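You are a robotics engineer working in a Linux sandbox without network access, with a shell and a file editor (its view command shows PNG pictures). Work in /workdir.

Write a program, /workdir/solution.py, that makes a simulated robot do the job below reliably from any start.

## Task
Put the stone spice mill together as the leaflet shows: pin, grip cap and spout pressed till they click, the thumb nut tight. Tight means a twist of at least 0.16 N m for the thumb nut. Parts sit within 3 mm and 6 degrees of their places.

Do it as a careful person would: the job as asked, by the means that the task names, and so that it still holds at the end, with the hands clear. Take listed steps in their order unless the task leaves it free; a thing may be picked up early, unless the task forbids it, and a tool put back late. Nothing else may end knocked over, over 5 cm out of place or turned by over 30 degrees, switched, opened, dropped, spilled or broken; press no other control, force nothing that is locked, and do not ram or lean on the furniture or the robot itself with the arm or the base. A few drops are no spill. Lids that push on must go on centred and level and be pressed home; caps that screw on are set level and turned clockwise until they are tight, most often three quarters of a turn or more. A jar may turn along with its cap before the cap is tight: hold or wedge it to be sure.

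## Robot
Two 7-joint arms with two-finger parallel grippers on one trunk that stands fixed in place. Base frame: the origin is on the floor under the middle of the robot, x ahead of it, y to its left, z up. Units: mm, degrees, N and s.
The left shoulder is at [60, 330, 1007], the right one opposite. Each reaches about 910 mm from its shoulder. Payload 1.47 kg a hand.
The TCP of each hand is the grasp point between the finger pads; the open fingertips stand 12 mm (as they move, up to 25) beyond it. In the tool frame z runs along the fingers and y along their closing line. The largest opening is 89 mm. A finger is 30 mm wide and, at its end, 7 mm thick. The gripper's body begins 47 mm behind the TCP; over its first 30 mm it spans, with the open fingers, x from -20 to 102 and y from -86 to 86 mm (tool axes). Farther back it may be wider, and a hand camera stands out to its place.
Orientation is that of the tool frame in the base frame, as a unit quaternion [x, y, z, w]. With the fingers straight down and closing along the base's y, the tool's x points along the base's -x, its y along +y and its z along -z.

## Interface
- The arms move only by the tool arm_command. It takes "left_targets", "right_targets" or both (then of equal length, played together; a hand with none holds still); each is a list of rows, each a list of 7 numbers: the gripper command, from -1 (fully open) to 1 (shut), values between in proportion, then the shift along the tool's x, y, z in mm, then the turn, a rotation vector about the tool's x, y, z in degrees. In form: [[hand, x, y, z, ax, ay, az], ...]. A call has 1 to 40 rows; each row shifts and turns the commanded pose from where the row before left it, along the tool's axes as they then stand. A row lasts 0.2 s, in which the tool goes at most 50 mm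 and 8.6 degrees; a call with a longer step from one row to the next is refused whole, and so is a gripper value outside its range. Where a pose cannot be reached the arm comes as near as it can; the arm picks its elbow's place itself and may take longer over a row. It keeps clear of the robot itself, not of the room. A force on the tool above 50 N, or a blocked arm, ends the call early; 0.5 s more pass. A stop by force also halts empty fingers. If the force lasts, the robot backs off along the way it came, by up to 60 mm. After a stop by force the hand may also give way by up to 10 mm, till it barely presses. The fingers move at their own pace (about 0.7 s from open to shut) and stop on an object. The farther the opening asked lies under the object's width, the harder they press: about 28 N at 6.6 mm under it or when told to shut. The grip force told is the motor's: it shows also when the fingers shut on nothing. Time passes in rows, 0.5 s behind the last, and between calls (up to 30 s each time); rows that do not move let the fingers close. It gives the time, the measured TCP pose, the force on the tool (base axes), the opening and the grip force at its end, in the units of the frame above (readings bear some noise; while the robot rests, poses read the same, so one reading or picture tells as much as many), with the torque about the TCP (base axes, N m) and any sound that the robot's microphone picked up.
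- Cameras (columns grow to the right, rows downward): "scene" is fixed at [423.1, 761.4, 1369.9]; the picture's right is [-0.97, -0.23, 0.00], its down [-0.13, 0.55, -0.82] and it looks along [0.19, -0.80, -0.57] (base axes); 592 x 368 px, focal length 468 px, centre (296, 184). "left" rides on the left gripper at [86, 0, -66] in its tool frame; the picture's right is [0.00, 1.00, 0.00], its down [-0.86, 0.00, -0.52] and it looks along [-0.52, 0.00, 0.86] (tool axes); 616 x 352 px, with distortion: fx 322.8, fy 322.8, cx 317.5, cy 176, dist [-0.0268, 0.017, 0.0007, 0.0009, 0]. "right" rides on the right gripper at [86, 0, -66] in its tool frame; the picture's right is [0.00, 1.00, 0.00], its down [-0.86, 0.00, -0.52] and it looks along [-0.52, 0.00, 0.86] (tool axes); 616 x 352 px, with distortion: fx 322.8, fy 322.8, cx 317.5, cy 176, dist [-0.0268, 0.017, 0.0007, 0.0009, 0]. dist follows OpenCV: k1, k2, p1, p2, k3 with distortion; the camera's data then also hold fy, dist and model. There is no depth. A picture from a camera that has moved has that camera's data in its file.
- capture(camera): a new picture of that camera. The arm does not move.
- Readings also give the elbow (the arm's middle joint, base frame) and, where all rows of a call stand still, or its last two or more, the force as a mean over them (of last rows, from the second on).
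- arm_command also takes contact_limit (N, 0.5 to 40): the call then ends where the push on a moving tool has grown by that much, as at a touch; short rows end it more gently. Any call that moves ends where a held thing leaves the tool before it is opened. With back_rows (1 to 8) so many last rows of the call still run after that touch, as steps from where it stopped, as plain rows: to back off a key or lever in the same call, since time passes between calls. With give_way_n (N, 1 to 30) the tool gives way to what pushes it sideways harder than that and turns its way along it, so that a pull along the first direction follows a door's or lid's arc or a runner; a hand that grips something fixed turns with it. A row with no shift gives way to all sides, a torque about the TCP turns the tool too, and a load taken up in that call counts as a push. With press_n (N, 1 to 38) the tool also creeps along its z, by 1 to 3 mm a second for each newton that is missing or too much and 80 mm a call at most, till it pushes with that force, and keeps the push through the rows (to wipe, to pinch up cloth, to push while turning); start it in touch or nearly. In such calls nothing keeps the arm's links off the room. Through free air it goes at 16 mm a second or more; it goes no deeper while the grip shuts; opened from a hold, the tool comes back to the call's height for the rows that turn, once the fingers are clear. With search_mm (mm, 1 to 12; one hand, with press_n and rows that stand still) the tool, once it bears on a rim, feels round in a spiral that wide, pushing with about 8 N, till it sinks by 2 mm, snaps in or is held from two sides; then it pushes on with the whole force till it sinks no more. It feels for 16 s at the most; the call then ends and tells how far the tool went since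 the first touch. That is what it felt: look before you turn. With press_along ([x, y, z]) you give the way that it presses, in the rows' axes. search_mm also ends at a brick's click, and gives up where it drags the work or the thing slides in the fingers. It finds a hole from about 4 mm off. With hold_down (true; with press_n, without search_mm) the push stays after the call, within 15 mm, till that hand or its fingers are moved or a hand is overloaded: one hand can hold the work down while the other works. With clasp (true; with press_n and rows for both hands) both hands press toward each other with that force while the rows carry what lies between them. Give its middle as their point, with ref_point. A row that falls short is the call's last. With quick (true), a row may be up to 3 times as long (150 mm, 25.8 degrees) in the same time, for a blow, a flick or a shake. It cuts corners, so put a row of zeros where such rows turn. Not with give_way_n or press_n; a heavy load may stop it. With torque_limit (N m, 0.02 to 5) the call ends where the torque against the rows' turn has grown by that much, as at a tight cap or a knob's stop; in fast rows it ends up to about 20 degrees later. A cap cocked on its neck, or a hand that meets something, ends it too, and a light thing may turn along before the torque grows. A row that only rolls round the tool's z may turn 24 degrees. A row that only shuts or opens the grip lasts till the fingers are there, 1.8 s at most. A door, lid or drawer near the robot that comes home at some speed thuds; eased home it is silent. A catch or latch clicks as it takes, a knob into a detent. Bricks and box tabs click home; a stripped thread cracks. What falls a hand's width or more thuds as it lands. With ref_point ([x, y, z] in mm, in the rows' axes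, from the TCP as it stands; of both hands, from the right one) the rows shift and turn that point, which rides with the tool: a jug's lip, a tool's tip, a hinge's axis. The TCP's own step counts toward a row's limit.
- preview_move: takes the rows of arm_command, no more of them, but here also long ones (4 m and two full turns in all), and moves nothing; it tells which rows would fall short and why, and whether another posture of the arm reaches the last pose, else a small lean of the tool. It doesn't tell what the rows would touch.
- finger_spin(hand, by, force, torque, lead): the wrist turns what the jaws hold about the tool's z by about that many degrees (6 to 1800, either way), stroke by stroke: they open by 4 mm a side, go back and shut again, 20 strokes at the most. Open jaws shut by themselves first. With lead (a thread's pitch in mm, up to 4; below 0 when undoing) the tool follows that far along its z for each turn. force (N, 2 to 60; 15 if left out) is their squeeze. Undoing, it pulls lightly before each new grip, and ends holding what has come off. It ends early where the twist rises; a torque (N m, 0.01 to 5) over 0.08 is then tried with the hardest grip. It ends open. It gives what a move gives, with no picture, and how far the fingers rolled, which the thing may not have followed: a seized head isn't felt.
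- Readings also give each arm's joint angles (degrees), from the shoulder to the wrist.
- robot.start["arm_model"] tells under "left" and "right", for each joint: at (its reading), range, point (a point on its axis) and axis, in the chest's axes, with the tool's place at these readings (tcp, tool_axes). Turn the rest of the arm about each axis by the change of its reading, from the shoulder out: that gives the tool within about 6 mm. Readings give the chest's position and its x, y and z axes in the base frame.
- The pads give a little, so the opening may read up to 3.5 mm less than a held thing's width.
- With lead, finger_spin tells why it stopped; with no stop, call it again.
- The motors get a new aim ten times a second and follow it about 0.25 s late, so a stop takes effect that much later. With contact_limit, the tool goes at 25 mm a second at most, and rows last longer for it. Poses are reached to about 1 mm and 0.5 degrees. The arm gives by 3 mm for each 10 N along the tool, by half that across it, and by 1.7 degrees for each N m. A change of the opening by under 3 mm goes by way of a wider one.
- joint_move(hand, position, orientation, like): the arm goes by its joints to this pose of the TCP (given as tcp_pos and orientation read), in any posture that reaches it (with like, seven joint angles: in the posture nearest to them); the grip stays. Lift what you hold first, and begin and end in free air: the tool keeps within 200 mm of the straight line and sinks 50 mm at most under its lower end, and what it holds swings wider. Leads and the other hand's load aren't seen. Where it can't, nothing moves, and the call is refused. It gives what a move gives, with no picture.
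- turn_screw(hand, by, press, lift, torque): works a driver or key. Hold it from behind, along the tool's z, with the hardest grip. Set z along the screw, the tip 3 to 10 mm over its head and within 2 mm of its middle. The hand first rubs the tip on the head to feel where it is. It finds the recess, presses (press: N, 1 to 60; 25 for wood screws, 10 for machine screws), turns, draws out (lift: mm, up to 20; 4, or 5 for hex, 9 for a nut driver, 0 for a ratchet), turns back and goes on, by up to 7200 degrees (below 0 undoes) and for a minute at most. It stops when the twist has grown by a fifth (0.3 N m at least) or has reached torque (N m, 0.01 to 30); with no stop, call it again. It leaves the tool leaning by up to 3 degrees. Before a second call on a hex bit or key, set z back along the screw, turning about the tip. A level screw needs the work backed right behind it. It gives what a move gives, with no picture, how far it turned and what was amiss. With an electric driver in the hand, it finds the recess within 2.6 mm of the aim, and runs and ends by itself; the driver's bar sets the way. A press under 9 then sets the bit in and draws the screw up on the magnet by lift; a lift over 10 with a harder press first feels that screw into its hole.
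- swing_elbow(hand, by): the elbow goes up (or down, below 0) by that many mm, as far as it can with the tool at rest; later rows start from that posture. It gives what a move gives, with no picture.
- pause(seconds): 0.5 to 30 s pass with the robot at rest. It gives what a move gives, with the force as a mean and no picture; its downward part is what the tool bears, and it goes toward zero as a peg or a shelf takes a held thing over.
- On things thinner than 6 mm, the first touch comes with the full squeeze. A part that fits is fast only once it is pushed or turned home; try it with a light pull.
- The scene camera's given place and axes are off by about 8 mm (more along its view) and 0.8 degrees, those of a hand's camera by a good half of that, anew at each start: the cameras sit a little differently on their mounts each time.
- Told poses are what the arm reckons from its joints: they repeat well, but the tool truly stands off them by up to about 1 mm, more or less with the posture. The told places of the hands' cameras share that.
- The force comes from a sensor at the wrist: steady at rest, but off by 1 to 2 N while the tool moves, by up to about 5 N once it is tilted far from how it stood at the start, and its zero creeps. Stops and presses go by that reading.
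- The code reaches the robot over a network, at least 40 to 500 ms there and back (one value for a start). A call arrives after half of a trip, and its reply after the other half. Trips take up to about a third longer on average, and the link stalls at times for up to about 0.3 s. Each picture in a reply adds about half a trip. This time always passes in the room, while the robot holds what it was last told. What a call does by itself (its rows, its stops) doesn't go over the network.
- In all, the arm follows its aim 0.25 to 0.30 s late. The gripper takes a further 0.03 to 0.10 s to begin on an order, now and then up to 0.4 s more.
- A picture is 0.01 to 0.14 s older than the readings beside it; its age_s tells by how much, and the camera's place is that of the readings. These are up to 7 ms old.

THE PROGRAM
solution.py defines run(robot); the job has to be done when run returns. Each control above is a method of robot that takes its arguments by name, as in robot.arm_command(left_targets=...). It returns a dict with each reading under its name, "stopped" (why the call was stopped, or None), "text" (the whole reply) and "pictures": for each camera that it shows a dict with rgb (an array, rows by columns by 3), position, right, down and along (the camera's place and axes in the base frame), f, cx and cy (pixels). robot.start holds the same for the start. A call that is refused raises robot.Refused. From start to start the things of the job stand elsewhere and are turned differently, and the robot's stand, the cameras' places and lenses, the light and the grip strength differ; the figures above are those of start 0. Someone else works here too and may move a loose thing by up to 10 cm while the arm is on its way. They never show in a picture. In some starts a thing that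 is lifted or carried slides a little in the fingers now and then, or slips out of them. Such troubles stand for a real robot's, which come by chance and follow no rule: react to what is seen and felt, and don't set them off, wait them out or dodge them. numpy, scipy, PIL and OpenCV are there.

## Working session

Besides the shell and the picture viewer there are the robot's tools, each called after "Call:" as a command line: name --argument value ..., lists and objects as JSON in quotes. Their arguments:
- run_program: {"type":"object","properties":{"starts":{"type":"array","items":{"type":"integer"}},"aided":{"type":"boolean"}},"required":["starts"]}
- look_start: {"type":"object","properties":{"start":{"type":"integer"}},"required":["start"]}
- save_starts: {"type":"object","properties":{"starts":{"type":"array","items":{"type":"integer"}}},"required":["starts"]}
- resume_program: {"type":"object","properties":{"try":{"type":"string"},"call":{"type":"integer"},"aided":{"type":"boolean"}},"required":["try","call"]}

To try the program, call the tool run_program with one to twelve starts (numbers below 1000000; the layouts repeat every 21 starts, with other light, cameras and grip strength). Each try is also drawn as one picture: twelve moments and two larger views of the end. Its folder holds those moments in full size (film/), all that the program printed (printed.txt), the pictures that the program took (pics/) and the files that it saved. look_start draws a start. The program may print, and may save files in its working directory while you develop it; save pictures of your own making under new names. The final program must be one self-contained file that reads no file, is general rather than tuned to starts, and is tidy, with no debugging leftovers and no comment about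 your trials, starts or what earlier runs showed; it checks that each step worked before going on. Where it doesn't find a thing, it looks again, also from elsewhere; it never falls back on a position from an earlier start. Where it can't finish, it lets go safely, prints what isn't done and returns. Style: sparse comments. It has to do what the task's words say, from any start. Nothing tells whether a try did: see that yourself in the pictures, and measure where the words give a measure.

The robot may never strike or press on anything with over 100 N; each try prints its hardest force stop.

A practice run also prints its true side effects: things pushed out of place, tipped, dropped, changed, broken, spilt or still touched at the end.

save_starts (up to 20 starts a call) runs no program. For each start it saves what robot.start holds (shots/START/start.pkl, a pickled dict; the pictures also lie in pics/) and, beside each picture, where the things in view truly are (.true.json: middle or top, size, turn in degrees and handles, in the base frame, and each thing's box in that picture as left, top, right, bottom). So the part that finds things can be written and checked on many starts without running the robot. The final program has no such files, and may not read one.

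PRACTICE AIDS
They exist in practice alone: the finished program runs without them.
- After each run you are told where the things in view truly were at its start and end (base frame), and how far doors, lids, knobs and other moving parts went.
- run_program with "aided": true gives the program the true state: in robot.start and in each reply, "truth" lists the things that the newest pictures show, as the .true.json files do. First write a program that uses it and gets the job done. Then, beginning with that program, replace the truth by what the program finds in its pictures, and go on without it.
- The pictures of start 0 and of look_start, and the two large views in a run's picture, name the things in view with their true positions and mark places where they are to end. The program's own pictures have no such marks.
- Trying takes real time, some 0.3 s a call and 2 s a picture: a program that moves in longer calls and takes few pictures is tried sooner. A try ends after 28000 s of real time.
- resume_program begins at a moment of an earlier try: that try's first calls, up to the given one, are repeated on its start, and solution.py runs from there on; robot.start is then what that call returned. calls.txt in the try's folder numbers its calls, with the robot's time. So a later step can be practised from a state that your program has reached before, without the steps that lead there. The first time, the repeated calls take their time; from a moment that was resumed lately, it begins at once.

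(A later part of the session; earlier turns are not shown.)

```bash
cd /workdir/dev; ls -la; wc -l *.py; cat 10_geom.py
```

```text
total 184
drwxr-xr-x 2 agent agent  4096 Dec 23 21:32 .
drwxr-xr-x 7 agent agent  4096 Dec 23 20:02 ..
-rw-r--r-- 1 agent agent  8958 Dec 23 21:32 10_geom.py
-rw-r--r-- 1 agent agent 13291 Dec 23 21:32 20_sight.py
-rw-r--r-- 1 agent agent  3413 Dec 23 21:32 22_shapes.py
-rw-r--r-- 1 agent agent 12644 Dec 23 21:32 24_scene.py
-rw-r--r-- 1 agent agent  6402 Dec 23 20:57 30_hand.py
-rw-r--r-- 1 agent agent  3239 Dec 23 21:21 ba.json
-rw-r--r-- 1 agent agent  2798 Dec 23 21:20 ba.py
-rw-r--r-- 1 agent agent  2217 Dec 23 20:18 base0.py
-rw-r--r-- 1 agent agent   861 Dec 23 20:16 c1.py
-rw-r--r-- 1 agent agent   602 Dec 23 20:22 c2.py
-rw-r--r-- 1 agent agent  2784 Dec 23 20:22 c3.py
-rw-r--r-- 1 agent agent   336 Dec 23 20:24 c4.py
-rw-r--r-- 1 agent agent   501 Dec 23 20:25 c5.py
-rw-r--r-- 1 agent agent  3241 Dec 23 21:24 cal.json
-rw-r--r-- 1 agent agent  1715 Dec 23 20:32 dbg.py
-rw-r--r-- 1 agent agent  4373 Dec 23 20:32 ex1.py
-rw-r--r-- 1 agent agent  1824 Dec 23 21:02 ex2.py
-rw-r--r-- 1 agent agent  2132 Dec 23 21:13 ex3.py
-rw-r--r-- 1 agent agent  3579 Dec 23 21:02 exh.py
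-rw-r--r-- 1 agent agent  2615 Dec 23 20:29 feas.py
-rw-r--r-- 1 agent agent  1107 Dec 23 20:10 k1.py
-rw-r--r-- 1 agent agent  1999 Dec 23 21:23 lib.py
-rw-r--r-- 1 agent agent   706 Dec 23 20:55 mont.py
-rw-r--r-- 1 agent agent  2784 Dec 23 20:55 off.py
-rw-r--r-- 1 agent agent  2845 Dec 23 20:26 prof.py
-rw-r--r-- 1 agent agent   491 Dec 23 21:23 t1.py
-rw-r--r-- 1 agent agent  4733 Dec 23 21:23 t2.py
-rw-r--r-- 1 agent agent  1884 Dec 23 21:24 t3.py
-rw-r--r-- 1 agent agent  1719 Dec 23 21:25 t4.py
-rw-r--r-- 1 agent agent  2002 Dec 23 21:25 t5.py
-rw-r--r-- 1 agent agent  1992 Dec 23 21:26 t6.py
-rw-r--r-- 1 agent agent   451 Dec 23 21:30 t7.py
-rw-r--r-- 1 agent agent  1386 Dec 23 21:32 t8.py
  230 10_geom.py
  259 20_sight.py
   52 22_shapes.py
  229 24_scene.py
  146 30_hand.py
   48 ba.py
   53 base0.py
   13 c1.py
    9 c2.py
   48 c3.py
    4 c4.py
    8 c5.py
   28 dbg.py
   74 ex1.py
   28 ex2.py
   43 ex3.py
   57 exh.py
   53 feas.py
   21 k1.py
   32 lib.py
   12 mont.py
   38 off.py
   32 prof.py
    7 t1.py
   64 t2.py
   29 t3.py
   30 t4.py
   32 t5.py
   25 t6.py
    8 t7.py
   16 t8.py
 1728 total
"""Assembles the stone spice mill in the order of its leaflet."""
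from functools import cached_property, lru_cache
from itertools import combinations, product

import cv2
import numpy as np
from scipy.optimize import least_squares
from scipy.spatial.transform import Rotation

UP = np.array([0.0, 0.0, 1.0])
FULL_OPEN = 89.0
ARM_SPAN = 638.0

# Solids are upright prisms: x, y, half length, half width, corner radius, top.
# Each thing's origin is the middle of its foot; the mill's is on its pivot, x toward the spout.
SOLIDS = {
    "base": [(35, 0, 125, 90, 0, 15), (0, 0, 0, 0, 86, 101), (0, 0, 0, 0, 62, 104), (114, 0, 0, 0, 31, 19)],
    "rest": [(0, 0, 95, 20, 0, 6), (-75, 0, 20, 20, 0, 26), (-5, 0, 6, 20, 0, 13), (60, 0, 6, 20, 0, 13)],
    "pin": [(0, 0, 0, 0, 5, 76)],
    "spacer": [(0, 0, 0, 0, 10, 16)],
    "stone": [(0, 0, 0, 0, 60, 28), (0, -45, 0, 0, 4, 97)],
    "bar": [(0, 0, 30, 7.3, 0, 20)],
    "steel": [(0, 0, 0, 0, 13, 4)],
    "nut": [(0, 0, 0, 0, 14, 19)],
    "leather": [(0, 0, 0, 0, 13, 5)],
    "grip": [(0, 0, 0, 0, 11, 55)],
    "cap": [(0, 0, 0, 0, 11, 19)],
    "cup": [(0, 0, 0, 0, 26, 36)],
    "sieve": [(0, 0, 0, 0, 28, 21)],
    "spout": [(0, 0, 24.5, 19, 0, 18)],
    "leaflet": [(0, 0, 210, 97, 0, 2)] + [(0, -90 + 16.5 * k, 210, 9, 0, 27 * (k + 1)) for k in range(10)],
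}

# Where each part ends, in the mill's frame, in the order of the leaflet.
SEATS = {
    "pin": (0, 0, 82), "spacer": (0, 0, 104), "stone": (0, 0, 104), "bar": (0, 0, 120),
    "steel": (0, 0, 140), "nut": (0, 0, 144), "leather": (0, -45, 132), "grip": (0, -45, 137),
    "cap": (0, -45, 192), "cup": (114, 0, 15), "sieve": (114, 0, 46), "spout": (91.7, 0, 82),
}

# Width between the fingers, where they close (x, y), and the height of their tips over the foot.
HOLDS = {
    "pin": (10, 0, 0, 31), "spacer": (20, 0, 0, 3), "stone": (8, 0, -45, 40), "bar": (14.5, 0, 0, 12),
    "steel": (26, 0, 0, 0.8), "nut": (28, 0, 0, 8), "leather": (26, 0, 0, 1.2), "grip": (22, 0, 0, 24),
    "cap": (22, 0, 0, 3.5), "cup": (52, 0, 0, 16), "sieve": (56, 0, 0, 8), "spout": (38, 14, 0, 4),
}
KEYED = {"base": 360, "rest": 360, "stone": 360, "bar": 180, "spout": 360}


def unit(v):
    v = np.asarray(v, float)
    return v / np.linalg.norm(v, axis=-1, keepdims=True)


def wrap(angle, period=360):
    return (angle + period / 2) % period - period / 2


def spin(degrees):
    c, s = np.cos(np.radians(degrees)), np.sin(np.radians(degrees))
    return np.array([[c, -s, 0], [s, c, 0], [0, 0, 1]])


def turn(vector):
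    return cv2.Rodrigues(np.radians(np.asarray(vector, float)))[0]


def turn_of(matrix):
    return Rotation.from_matrix(matrix).as_rotvec(degrees=True)


def attitude(heading, lean):
    """Fingers down, leaning toward the heading, with the camera ahead of them."""
    c, s = np.cos(np.radians(lean)), np.sin(np.radians(lean))
    return spin(heading) @ np.array([[c, 0, s], [0, -1, 0], [s, 0, -c]])


class Frame:
    def __init__(self, p=(0, 0, 0), R=np.eye(3)):
        self.p, self.R = np.array(p, float), R

    def __matmul__(self, other):
        if isinstance(other, Frame):
            return Frame(self.R @ other.p + self.p, self.R @ other.R)
        return np.asarray(other, float) @ self.R.T + self.p

    def __add__(self, shift):
        return Frame(self.p + shift, self.R)

    def __sub__(self, shift):
        return Frame(self.p - shift, self.R)

    @property
    def inverse(self):
        return Frame(-self.R.T @ self.p, self.R.T)

    @property
    def yaw(self):
        return np.degrees(np.arctan2(self.R[1, 0], self.R[0, 0]))

    @property
    def heading(self):
        return np.degrees(np.arctan2(self.R[0, 1], -self.R[1, 1]))

    @property
    def tilt(self):
        return np.degrees(np.arccos(np.clip(self.R[2, 2], -1, 1)))


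def fingertip(width):
    return np.sqrt(54.7 ** 2 - (width / 2 - 9.5) ** 2) - 30


def hand_boxes(width):
    """One half of the hand in tool axes: x, y and z ranges, the room it needs, a sampling step."""
    y, tip = width / 2, fingertip(width)
    return [
        (-15.5, 15.5, y, y + 6.5, tip - 38.5, tip, 0, 4),
        (-8, 8, y + 6.5, y + 13, tip - 42, tip - 6, 0.5, 6),
        (-14, 14, y + 2, y + 19, -48, tip - 38, 1.5, 7),
        (-8, 8, y + 17, y + 34, -70, tip - 48, 2, 8),
        (-8, 8, y + 32, y + 50, -80, tip - 57, 2, 9),
        (-28, 28, 0, 53, -80, -44, 3, 8),
        (-37, 37, 0, 53, -190, -80, 6, 16),
        (-58, -30, 0, 25, -117, -80, 4, 9),
        (74, 110, 0, 14, -98, -62, 5, 10),
    ]


@lru_cache(maxsize=None)
def hand_balls(width):
    balls = []
    for *ranges, room, step in hand_boxes(width):
        lo, hi = np.array(ranges[0::2]), np.array(ranges[1::2])
        axes = [np.linspace(a, b, int(np.ceil((b - a) / step)) + 1) for a, b in zip(lo, hi)]
        grid = np.stack(np.meshgrid(*axes), -1).reshape(-1, 3)
        grid = grid[(np.isclose(grid, lo) | np.isclose(grid, hi)).any(1)]
        if room == 0:
            grid[(abs(grid[:, 0]) > 15) & (grid[:, 2] > hi[2] - 1)] *= [0.93, 1, (hi[2] - 1.1) / hi[2]]
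        balls += [np.c_[grid * [1, side, 1], np.full(len(grid), room)] for side in (1, -1)]
    return np.vstack(balls)


@lru_cache(maxsize=None)
def part_balls(name):
    rings = []
    for x, y, hx, hy, r, top in SOLIDS[name]:
        a = np.radians(np.arange(5, 360, 10 if r > 20 else 30))
        px, py = x + np.sign(np.cos(a)) * hx + r * np.cos(a), y + np.sign(np.sin(a)) * hy + r * np.sin(a)
        rings += [np.c_[px, py, np.full(len(a), z), np.full(len(a), 5)] for z in (0, top)]
    return np.vstack(rings)


def wrist_of(tool, shoulder):
    """The wrist's middle, the point where it meets the tool's axis, and its joint's axis."""
    z = tool.R[:, 2]
    foot = tool.p - 247 * z
    out = unit((foot - shoulder) * [1, 1, 0]) + 0.3 * UP
    out = unit(out - z * (out @ z))
    return foot - 76 * out, foot, np.cross(z, out)


def arm_balls(tool, shoulder):
    wrist, foot, across = wrist_of(tool, shoulder)
    back = unit(shoulder - wrist)
    z = tool.R[:, 2]
    return np.array([[*(foot + 40 * z), 48], [*foot, 52], [*wrist, 72], [*(wrist + 50 * across), 66],
                     [*(wrist - 50 * across), 66], [*(wrist + 80 * back), 62], [*(wrist + 160 * back), 55]])


class World:
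    """The things on the table, by name, and how far a hand stays from them."""

    def __init__(self, table_z):
        self.table_z = table_z
        self.things = {}
        self.corners = None

    def inset(self, p):
        """How far a place lies inside the table's edge."""
        return cv2.pointPolygonTest(self.corners.astype(np.float32), (float(p[0]), float(p[1])), True)

    def solids(self, skip=()):
        rows = []
        for name, at in self.things.items():
            if name in skip:
                continue
            if at.tilt > 20:
                reach = max(s[5] for s in SOLIDS[name]) / 2
                middle = at @ [0, 0, reach]
                width = SOLIDS[name][0][2] + SOLIDS[name][0][4]
                rows.append((*middle[:2], 0, 0, 0, np.hypot(reach, width), middle[2] + width))
                continue
            for x, y, hx, hy, r, top in SOLIDS[name]:
                rows.append((*(at @ [x, y, 0])[:2], np.radians(at.yaw), hx, hy, r, at.p[2] + top))
        return np.array(rows, float).reshape(-1, 7)

    def gap(self, balls, solids):
        floor = balls[:, 2] - balls[:, 3]
        least = floor.min() - self.table_z
        solids = solids[solids[:, 6] + 15 > floor.min()]
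        if not len(solids):
            return least
        balls = balls[floor < solids[:, 6].max() + 15]
        middle = (balls[:, :2].max(0) + balls[:, :2].min(0)) / 2
        span = (np.hypot(*(balls[:, :2] - middle).T) + balls[:, 3]).max() + 15
        for x, y, yaw, hx, hy, r, top in solids:
            if np.hypot(x - middle[0], y - middle[1]) > span + np.hypot(hx, hy) + r:
                continue
            dx, dy = balls[:, 0] - x, balls[:, 1] - y
            c, s = np.cos(yaw), np.sin(yaw)
            u, v = np.abs(c * dx + s * dy) - hx, np.abs(c * dy - s * dx) - hy
            side = np.hypot(np.maximum(u, 0), np.maximum(v, 0)) + np.minimum(np.maximum(u, v), 0) - r
            over = balls[:, 2] - top
            apart = np.where((side > 0) & (over > 0), np.hypot(side, over), np.maximum(side, over))
            least = min(least, (apart - balls[:, 3]).min())
        return least


def carried(frame, balls):
    return np.c_[frame @ balls[:, :3], balls[:, 3]]


def grasp_at(name, at, heading, lean, height=None):
    """The tool's pose that holds an upright part, with the pads' lowest point at a height over its foot."""
    width, x, y, usual = HOLDS[name]
    R = attitude(heading, lean)
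    corner = R @ [-12, 0, fingertip(width) - 3.5] - 3.5 * UP
    ahead = np.interp(lean, [0, 5, 10, 20, 45], [12, 11, 6, 3, 1.5]) * spin(heading)[:, 0]
    return Frame(at @ [x, y, 0] + (usual if height is None else height) * UP - ahead - corner, R)
```

```bash
cd /workdir/dev; cat 20_sight.py 22_shapes.py
```

```text
class Shape:
    """A solid of turned profiles (x, y, [(r, z), ...]) and boxes, less the cuts."""

    def __init__(self, *pieces, cuts=(), step=1.5):
        self.pieces = [(piece, self.raster(piece, -1), True) for piece in pieces]
        self.pieces += [(piece, self.raster(piece, 1), False) for piece in cuts]
        points, tangents, bodies, self.walls = [], [], [], []
        for piece, _, solid in self.pieces:
            if len(piece) == 3:
                x, y, profile = piece
                for r, z in profile:
                    a = np.linspace(0, 2 * np.pi, int(np.clip(2 * np.pi * r / step, 16, 140)) if r else 0, endpoint=False)
                    points.append(np.c_[x + r * np.cos(a), y + r * np.sin(a), np.full(len(a), z)])
                    tangents.append(np.c_[-np.sin(a), np.cos(a), 0 * a])
                bodies.append(np.vstack(points[-len(profile):]))
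                self.walls += [(x, y, *a, *b) for a, b in zip(profile, profile[1:])
                               if solid and a[0] and b[1] - a[1] > max(2.5, 2 * abs(b[0] - a[0]))]
                continue
            corners = np.array(list(product(*zip(piece[0::2], piece[1::2]))), float)
            bodies.append(np.vstack([stations(a, b, 20) for a, b in combinations(corners, 2)] + [corners]))
            for a, b in combinations(corners, 2):
                if np.count_nonzero(a != b) == 1:
                    along = stations(a, b, step)
                    points.append(along)
                    tangents.append(np.tile(unit(b - a), (len(along), 1)))
        points, tangents = np.vstack(points), np.vstack(tangents)
        around = np.array(list(product((-1, 1), repeat=3))) * 0.75
        filled = self.inside(points[:, None] + around).sum(1)
        crease = (filled > 0) & (filled < 8) & (filled != 4) | (filled == 0) & self.inside(points[:, None] + 2 * around).any(1)
        self.points, self.tangents, self.step = points[crease], tangents[crease], step
        self.low, self.high = self.points.min(0), self.points.max(0)
        self.middle = (self.low + self.high) / 2
        self.bodies = [body for body, (_, _, solid) in zip(bodies, self.pieces) if solid]

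    @staticmethod
    def raster(piece, grow):
        if len(piece) != 3:
            return np.reshape(piece, (3, 2)) + 0.2 * grow * np.array([-1, 1])
        outline = np.round((np.array(piece[2]) + [0, 5]) * 8).astype(np.int32)
        grid = cv2.fillPoly(np.zeros(outline.max(0)[::-1] + 8, np.uint8), [outline], 1)
        return (cv2.dilate if grow > 0 else cv2.erode)(grid, np.ones((5, 5), np.uint8)) > 0

    def inside(self, points):
        x, y, z = np.moveaxis(points, -1, 0)
        result = np.zeros(x.shape, bool)
        for piece, grid, solid in self.pieces:
            if len(piece) == 3:
                r = np.minimum(np.hypot(x - piece[0], y - piece[1]) * 8 + 0.5, grid.shape[1] - 1)
                hit = grid[np.clip(z * 8 + 40.5, 0, len(grid) - 1).astype(int), r.astype(int)]
            else:
                hit = ((points > grid[:, 0]) & (points < grid[:, 1])).all(-1)
            result = result | hit if solid else result & ~hit
        return result

    def hides(self, points, eye):
        rays = unit(eye - points) + 1e-9
        bounds = (np.array([self.low, self.high])[:, None] - points) / rays
        enter, leave = np.maximum(bounds.min(0).max(1), 0.7), bounds.max(0).min(1)
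        hidden = leave > enter
        if hidden.any():
            enter, leave = enter[hidden], leave[hidden]
            count = int(np.clip((leave - enter).max() / 1.2, 4, 90))
            t = enter[:, None] + (leave - enter)[:, None] * np.linspace(0, 1, count) ** 1.3
            hidden[hidden] = self.inside(points[hidden, None] + t[..., None] * rays[hidden, None]).any(1)
        return hidden

    def edges(self, eye):
        """The creases and outlines that show from the eye: points and their directions."""
        points, tangents = [self.points], [self.tangents]
        for x, y, r0, z0, r1, z1 in self.walls:
            away = np.hypot(eye[0] - x, eye[1] - y)
            radius = r0 + (r1 - r0) * (eye[2] - z0) / (z1 - z0)
            if away > 1.2 * abs(radius):
                for side in (1, -1):
                    a = np.arctan2(eye[1] - y, eye[0] - x) + side * np.arccos(radius / away)
                    ends = np.array([[x + r * np.cos(a), y + r * np.sin(a), z] for r, z in ((r0, z0), (r1, z1))])
                    points.append(stations(*ends, self.step))
                    tangents.append(np.tile(unit(ends[1] - ends[0]), (len(points[-1]), 1)))
        points, tangents = np.vstack(points), np.vstack(tangents)
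        shown = ~self.hides(points, eye)
        return points[shown], tangents[shown]


def stations(a, b, step):
    count = int(np.clip(np.linalg.norm(b - a) / step, 2, 50))
    return a + (b - a) * (np.arange(count)[:, None] + 0.5) / count


def tube(inner, outer, top, foot=0, x=0, y=0):
    return x, y, [(inner, foot), (outer, foot), (outer, top), (inner, top)]


@lru_cache(maxsize=None)
def finger_shape(width):
    boxes = [(x0, x1, y0, y1, z0, z1) for x0, x1, y0, y1, z0, z1, *_ in hand_boxes(width)[:4]]
    boxes = [(x0 - 1, x1 + 1, *sorted((side * (y0 - 0.8), side * (y1 + 1.5))), z0, z1 + 0.5)
             for x0, x1, y0, y1, z0, z1 in boxes for side in (1, -1)]
    return Shape(*boxes, step=10)


class View:
    """A picture of a hand's camera, with the pose that the hand had."""

    def __init__(self, picture, hand):
        self.hand, self.tool, self.width = hand, hand.tool, hand.width
        self.screens = [(finger_shape(round(self.width)), self.tool)]
        self.focal = np.array([picture["f"], picture.get("fy", picture["f"])], float)
        self.centre = np.array([picture["cx"], picture["cy"]], float)
        self.dist = np.array(picture.get("dist", np.zeros(5)), float)
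        self.rgb = np.ascontiguousarray(picture["rgb"][..., :3], np.float32)
        self.size, self.tones = np.array(self.rgb.shape[1::-1]), {}

    @property
    def eye(self):
        return self.tool @ self.hand.mount

    def bend(self, flat):
        k1, k2, p1, p2, k3 = self.dist
        x, y = flat[..., 0], flat[..., 1]
        rr = np.minimum(x * x + y * y, 3)
        gain = 1 + rr * (k1 + rr * (k2 + rr * k3)) + 2 * p1 * y + 2 * p2 * x
        return np.stack([x * gain + p2 * rr, y * gain + p1 * rr], -1)

    def project(self, points, eye=None):
        seen = (eye or self.eye).inverse @ points
        return self.bend(seen[..., :2] / np.maximum(seen[..., 2:], 1)) * self.focal + self.centre

    def ground(self, pixels, z):
        """Where the rays of these pixels meet a level plane."""
        flat = target = (np.asarray(pixels, float) - self.centre) / self.focal
        for _ in range(4):
            flat = flat + target - self.bend(flat)
        eye = self.eye
        rays = np.concatenate([flat, np.ones_like(flat[..., :1])], -1) @ eye.R.T
        return eye.p + rays * (z - eye.p[2]) / np.minimum(rays[..., 2:], -0.05)

    def within(self, pixels, margin=3):
        return ((pixels > margin) & (pixels < self.size - 1 - margin)).all(-1)

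    def sample(self, image, pixels):
        flat = pixels.astype(np.float32).reshape(len(pixels), -1, 2)
        values = cv2.remap(image, flat, None, cv2.INTER_LINEAR, borderMode=cv2.BORDER_REPLICATE)
        return values.reshape(pixels.shape[:-1] + image.shape[2:])

    def clear(self, points, screens=()):
        shown = self.within(self.project(points))
        for shape, at in [*self.screens, *screens]:
            back = at.inverse
            shown[shown] = ~shape.hides(back @ points[shown], back @ self.eye.p)
        return shown

    def trace(self, at, points, tangents):
        """Pixels of edge points, and the unit normals of the edges there."""
        pixels = self.project(at @ points)
        along = unit(self.project(at @ (points + 0.3 * tangents)) - pixels + 1e-9)
        return pixels, along[:, ::-1] * [1, -1]

    def outline(self, shape, at, screens=()):
        points, tangents = shape.edges(at.inverse @ self.eye.p)
        steep = np.abs(np.sum(tangents * unit(at.inverse @ self.eye.p - points), 1))
        shown = self.clear(at @ points, screens) & (steep < 0.97)
        return points[shown], tangents[shown]

    def snap(self, pixels, normals, reach):
        """The nearest strong colour step across each edge point, and how clear it is (0 to 1)."""
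        offsets = np.arange(-reach - 1.5, reach + 1.6, 0.5)
        across = pixels[:, None] + offsets[:, None] * normals[:, None]
        beside = normals[:, None, ::-1] * [1, -1]
        colours = sum(self.sample(self.rgb, across + k * beside) for k in (-1.2, 0, 1.2)) / 3
        step = np.linalg.norm(colours[:, 4:] - colours[:, :-4], axis=-1)
        offsets, mid = offsets[3:-3], step[:, 1:-1]
        peaks = (mid >= step[:, :-2]) & (mid > step[:, 2:])
        best = (peaks * mid * np.exp(-(offsets / (reach + 0.5)) ** 2)).argmax(1)
        rows = np.arange(len(best))
        a, b, c = (step[rows, best + k] for k in range(3))
        found = offsets[best] + 0.25 * np.clip((a - c) / np.minimum(a - 2 * b + c, -1e-6), -1, 1)
        contrast = b / (colours[rows, best + 3].mean(-1) + 25)
        return pixels + found[:, None] * normals, peaks[rows, best] * np.clip(contrast / 0.3 - 0.2, 0, 1)

    @cached_property
    def grain(self):
        """Per pixel, how sharp an edge is there, as a vector at twice its normal's angle."""
        soft = np.log(cv2.GaussianBlur(self.rgb, (0, 0), 0.7) + 25)
        gx, gy = (cv2.Sobel(soft, cv2.CV_32F, *d, scale=1 / 8) for d in ((1, 0), (0, 1)))
        xx, yy, xy = (gx * gx).sum(-1), (gy * gy).sum(-1), (gx * gy).sum(-1)
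        level = 0.4 * (xx + yy) + cv2.GaussianBlur(xx + yy, (0, 0), 2) + 0.035 ** 2
        return np.dstack([xx - yy, 2 * xy]) / level[..., None]

    def slide(self, pixels, normals, reach):
        """How well the edges lie on the picture's for each shift up to the reach, in pixels."""
        span, total = 2 * reach + 1, np.zeros((2 * reach + 1,) * 2, np.float32)
        corners = np.round(pixels).astype(int) - reach
        low = corners.min(0)
        along, across = np.moveaxis(window(self.grain, low, corners.max(0) + span), -1, 0).copy()
        for (u, v), (x, y) in zip(corners - low, normals.tolist()):
            total += (x * x - y * y) * along[v:v + span, u:u + span] + 2 * x * y * across[v:v + span, u:u + span]
        return total / len(pixels)

    def tone(self, name):
        """Per pixel, how much the colour is that of the named thing (0 to 1)."""
        low, high, dull, vivid = key = TONES[name]
        if key not in self.tones:
            red, green = np.moveaxis(self.tint - self.hand.table_tint, -1, 0)
            hue, chroma = np.degrees(np.arctan2(green, red)), np.hypot(red, green)
            fit = np.minimum(np.minimum(hue - low, high - hue) / 5, np.minimum(chroma - dull, vivid - chroma) / 0.06)
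            self.tones[key] = (np.clip(fit + 0.5, 0, 1) * ~self.fingers).astype(np.float32)
        return self.tones[key]

    @cached_property
    def tint(self):
        return -np.diff(np.log(cv2.GaussianBlur(self.rgb, (0, 0), 0.8) + 8), axis=-1)

    @cached_property
    def fingers(self):
        boxes = [np.array(list(product(*zip(b[0:6:2], b[1:6:2])))) for b in hand_boxes(self.width)[:4]]
        return self.cover([self.tool @ (box * [1, side, 1]) for box in boxes for side in (1, -1)], 2)

    def cover(self, bodies, grow=0):
        """The pixels that these convex bodies, each a set of points, take up."""
        mask, back = np.zeros(self.size[::-1], np.uint8), self.eye.inverse
        for points in bodies:
            points = points[(back @ points)[:, 2] > 15]
            if len(points) > 2:
                cv2.fillConvexPoly(mask, cv2.convexHull(np.round(8 * self.project(points)).astype(np.int32)), 1, shift=3)
        return swell(mask, grow)


def window(image, low, high):
    """A part of an image, filled with zeros beyond its border."""
    part = np.zeros((*(high - low)[::-1], *image.shape[2:]), np.float32)
    a, b = np.maximum(low, 0), np.minimum(high, image.shape[1::-1])
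    if (b > a).all():
        part[a[1] - low[1]:b[1] - low[1], a[0] - low[0]:b[0] - low[0]] = image[a[1]:b[1], a[0]:b[0]]
    return part


def swell(mask, by):
    disc = cv2.getStructuringElement(cv2.MORPH_ELLIPSE, (2 * abs(by) + 1,) * 2)
    return (cv2.dilate if by > 0 else cv2.erode)(mask.astype(np.uint8), disc) > 0


def moved(at, change, pivot=None):
    pivot = pivot or Frame(at.p)
    return pivot @ Frame(change[:3], turn(change[3:])) @ pivot.inverse @ at


def solve(residuals, spreads):
    """The change that best explains the residuals (pixels); spreads tell how far each value may stray."""
    spreads = np.array(spreads, float)
    free, change = np.flatnonzero(spreads), np.zeros(len(spreads))
    base, weights = residuals(change)
    slopes = np.stack([(residuals(0.01 * np.eye(len(change))[k])[0] - base) / 0.01 for k in free], 1)
    for scale in (2, 1, 0.6, 0.5):
        trust = weights / (1 + ((base + slopes @ change[free]) / scale) ** 2) ** 2 / 2
        normal = slopes.T @ (slopes * trust[:, None]) + np.diag(spreads[free] ** -2)
        change[free] = -np.linalg.solve(normal, slopes.T @ (base * trust))
    return change


TRAY = [(0, 0, [(0, 80), (85.8, 80), (85.8, 100), (82.6, 100), (82.6, 82), (0, 82)]),
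        (0, 0, [(5.4, 82), (61.8, 82), (61.8, 101.6), (59.5, 103.6), (5.4, 103.6)])]
SHAPES = {
    "tray": Shape(*TRAY, step=5),
    "base": Shape(*TRAY, (-89.7, 159.6, -89.6, 89.6, 0, 16.5), tube(0, 60, 80, 16.5), tube(27.2, 30.4, 22.5, 16.5, 118),
                  tube(0, 2.2, 91, 82, 75.7, 9), tube(0, 2.2, 91, 82, 75.7, -9),
                  cuts=[(79.5, 90, -21, 21, 82, 110)], step=3),
    "leaflet": Shape((-210, 210, 0, 305, -2, 0), step=8),
    "rest": Shape((-95, 95, -20, 20, 0, 6), (-95, -55, -20, 20, 0, 26), (-11, 1, -20, 20, 0, 13), (54, 66, -20, 20, 0, 13),
                  cuts=[tube(0, 5.5, 26, 5, -75)], step=3),
    "pin": Shape((0, 0, [(0, 0), (5, 0), (5, 62), (4, 62), (4, 75.5), (0, 76)])),
    "spacer": Shape(tube(5.9, 9.7, 15.7)),
    "stone": Shape((0, 0, [(19.9, 0), (59.8, 0), (59.8, 24), (58, 26.4), (19.9, 26.4)]), tube(0, 3.9, 96.5, 26, 0, -45),
                   cuts=[(-31.5, 31.5, -7.8, 7.8, 16, 30)], step=2),
    "bar": Shape((-29.9, 29.9, -7.2, 7.2, 0, 19.8), cuts=[tube(0, 5.5, 19.8)]),
    "steel": Shape(tube(6.2, 12.9, 3.7)),
    "nut": Shape((0, 0, [(4, 0), (9, 0), (9, 6.5), (13.4, 6.5), (13.4, 16.8), (0, 19), (0, 12), (4, 12)])),
    "leather": Shape(tube(4.8, 12.9, 4.7)),
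    "grip": Shape((0, 0, [(5.6, 0), (10, 0), (10.9, 2), (10.9, 53), (10, 55), (5.6, 55)])),
    "cap": Shape((0, 0, [(4.3, 0), (10.8, 0), (10.9, 13.5), (6, 18.7), (0, 18.7), (0, 12), (4.3, 12)])),
    "cup": Shape((0, 0, [(0, 0), (25.7, 0), (25.9, 35.8), (23.8, 35.8), (23.8, 2.8), (0, 2.8)]), step=2),
    "sieve": Shape((0, 0, [(0, 0), (23, 0), (23, 6.6), (27.8, 6.6), (27.8, 20.7), (25.1, 20.7), (25.1, 8.8), (19.5, 8.8),
                           (19.5, 3.2), (0, 3.2)]), step=2),
    "spout": Shape((-24.5, 24.5, -19, 19, 0, 2.7), (-24.5, 24.5, 15.7, 19, 0, 18), (-24.5, 24.5, -19, -15.7, 0, 18),
                   cuts=[tube(0, 3.2, 2.7, 0, -15.7, 9), tube(0, 3.2, 2.7, 0, -15.7, -9)]),
}

# Colours as they differ from the table's: ranges of hue and of chroma.
BRASS, WOOD, GREY = (59, 120, 0.25, 9), (45, 59, 0.36, 9), (10, 70, 0.12, 0.37)
TONES = {
    "tray": BRASS, "base": BRASS, "leaflet": GREY, "rest": WOOD, "pin": GREY, "spacer": BRASS, "stone": GREY, "bar": WOOD,
    "steel": GREY, "nut": BRASS, "leather": (13, 32, 0.5, 9), "grip": WOOD, "cap": (-15, 17, 0.5, 9), "cup": GREY,
    "sieve": BRASS, "spout": BRASS, "table": (-999, 999, -1, 0.11),
}
FILLS = {"tray": 0.35, "base": 0.15, "leaflet": 0.5, "pin": 0.4, "spacer": 0.5, "steel": 0.45, "leather": 0.6, "cup": 0.45, "sieve": 0.5}

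# How a dropped part can lie: the turn that tips it, and the angle after which it looks the same.
ON_SIDE, UPSIDE_DOWN = (0, 90, 0), (180, 0, 0)
FALLS = {
    "pin": [(ON_SIDE, 360)], "spacer": [(ON_SIDE, 180)], "grip": [(ON_SIDE, 180)], "bar": [((90, 0, 0), 180)],
    "spout": [((90, 0, 0), 360), ((-90, 0, 0), 360), (UPSIDE_DOWN, 360)],
    **{name: [(ON_SIDE, 360), (UPSIDE_DOWN, 1)] for name in ("nut", "cap", "cup", "sieve")},
}

# Straight stretches of a finger's outline, from its pad's face and its tip.
FINGER_LINES = [
    ((15.6, 2, -1.4), (15.6, 6, -1.4)), ((15.76, 6.95, -5), (15.76, 6.95, -14)), ((7.7, 13.92, -10), (7.7, 13.92, -24)),
    ((-10, 0, -0.6), (10, 0, -0.6)), ((-14.8, 0.06, -5), (-14.8, 0.06, -22)),
]
MOUNT = Frame([86, 0, -66], turn([0, -31.1, 0]) @ spin(90))
```

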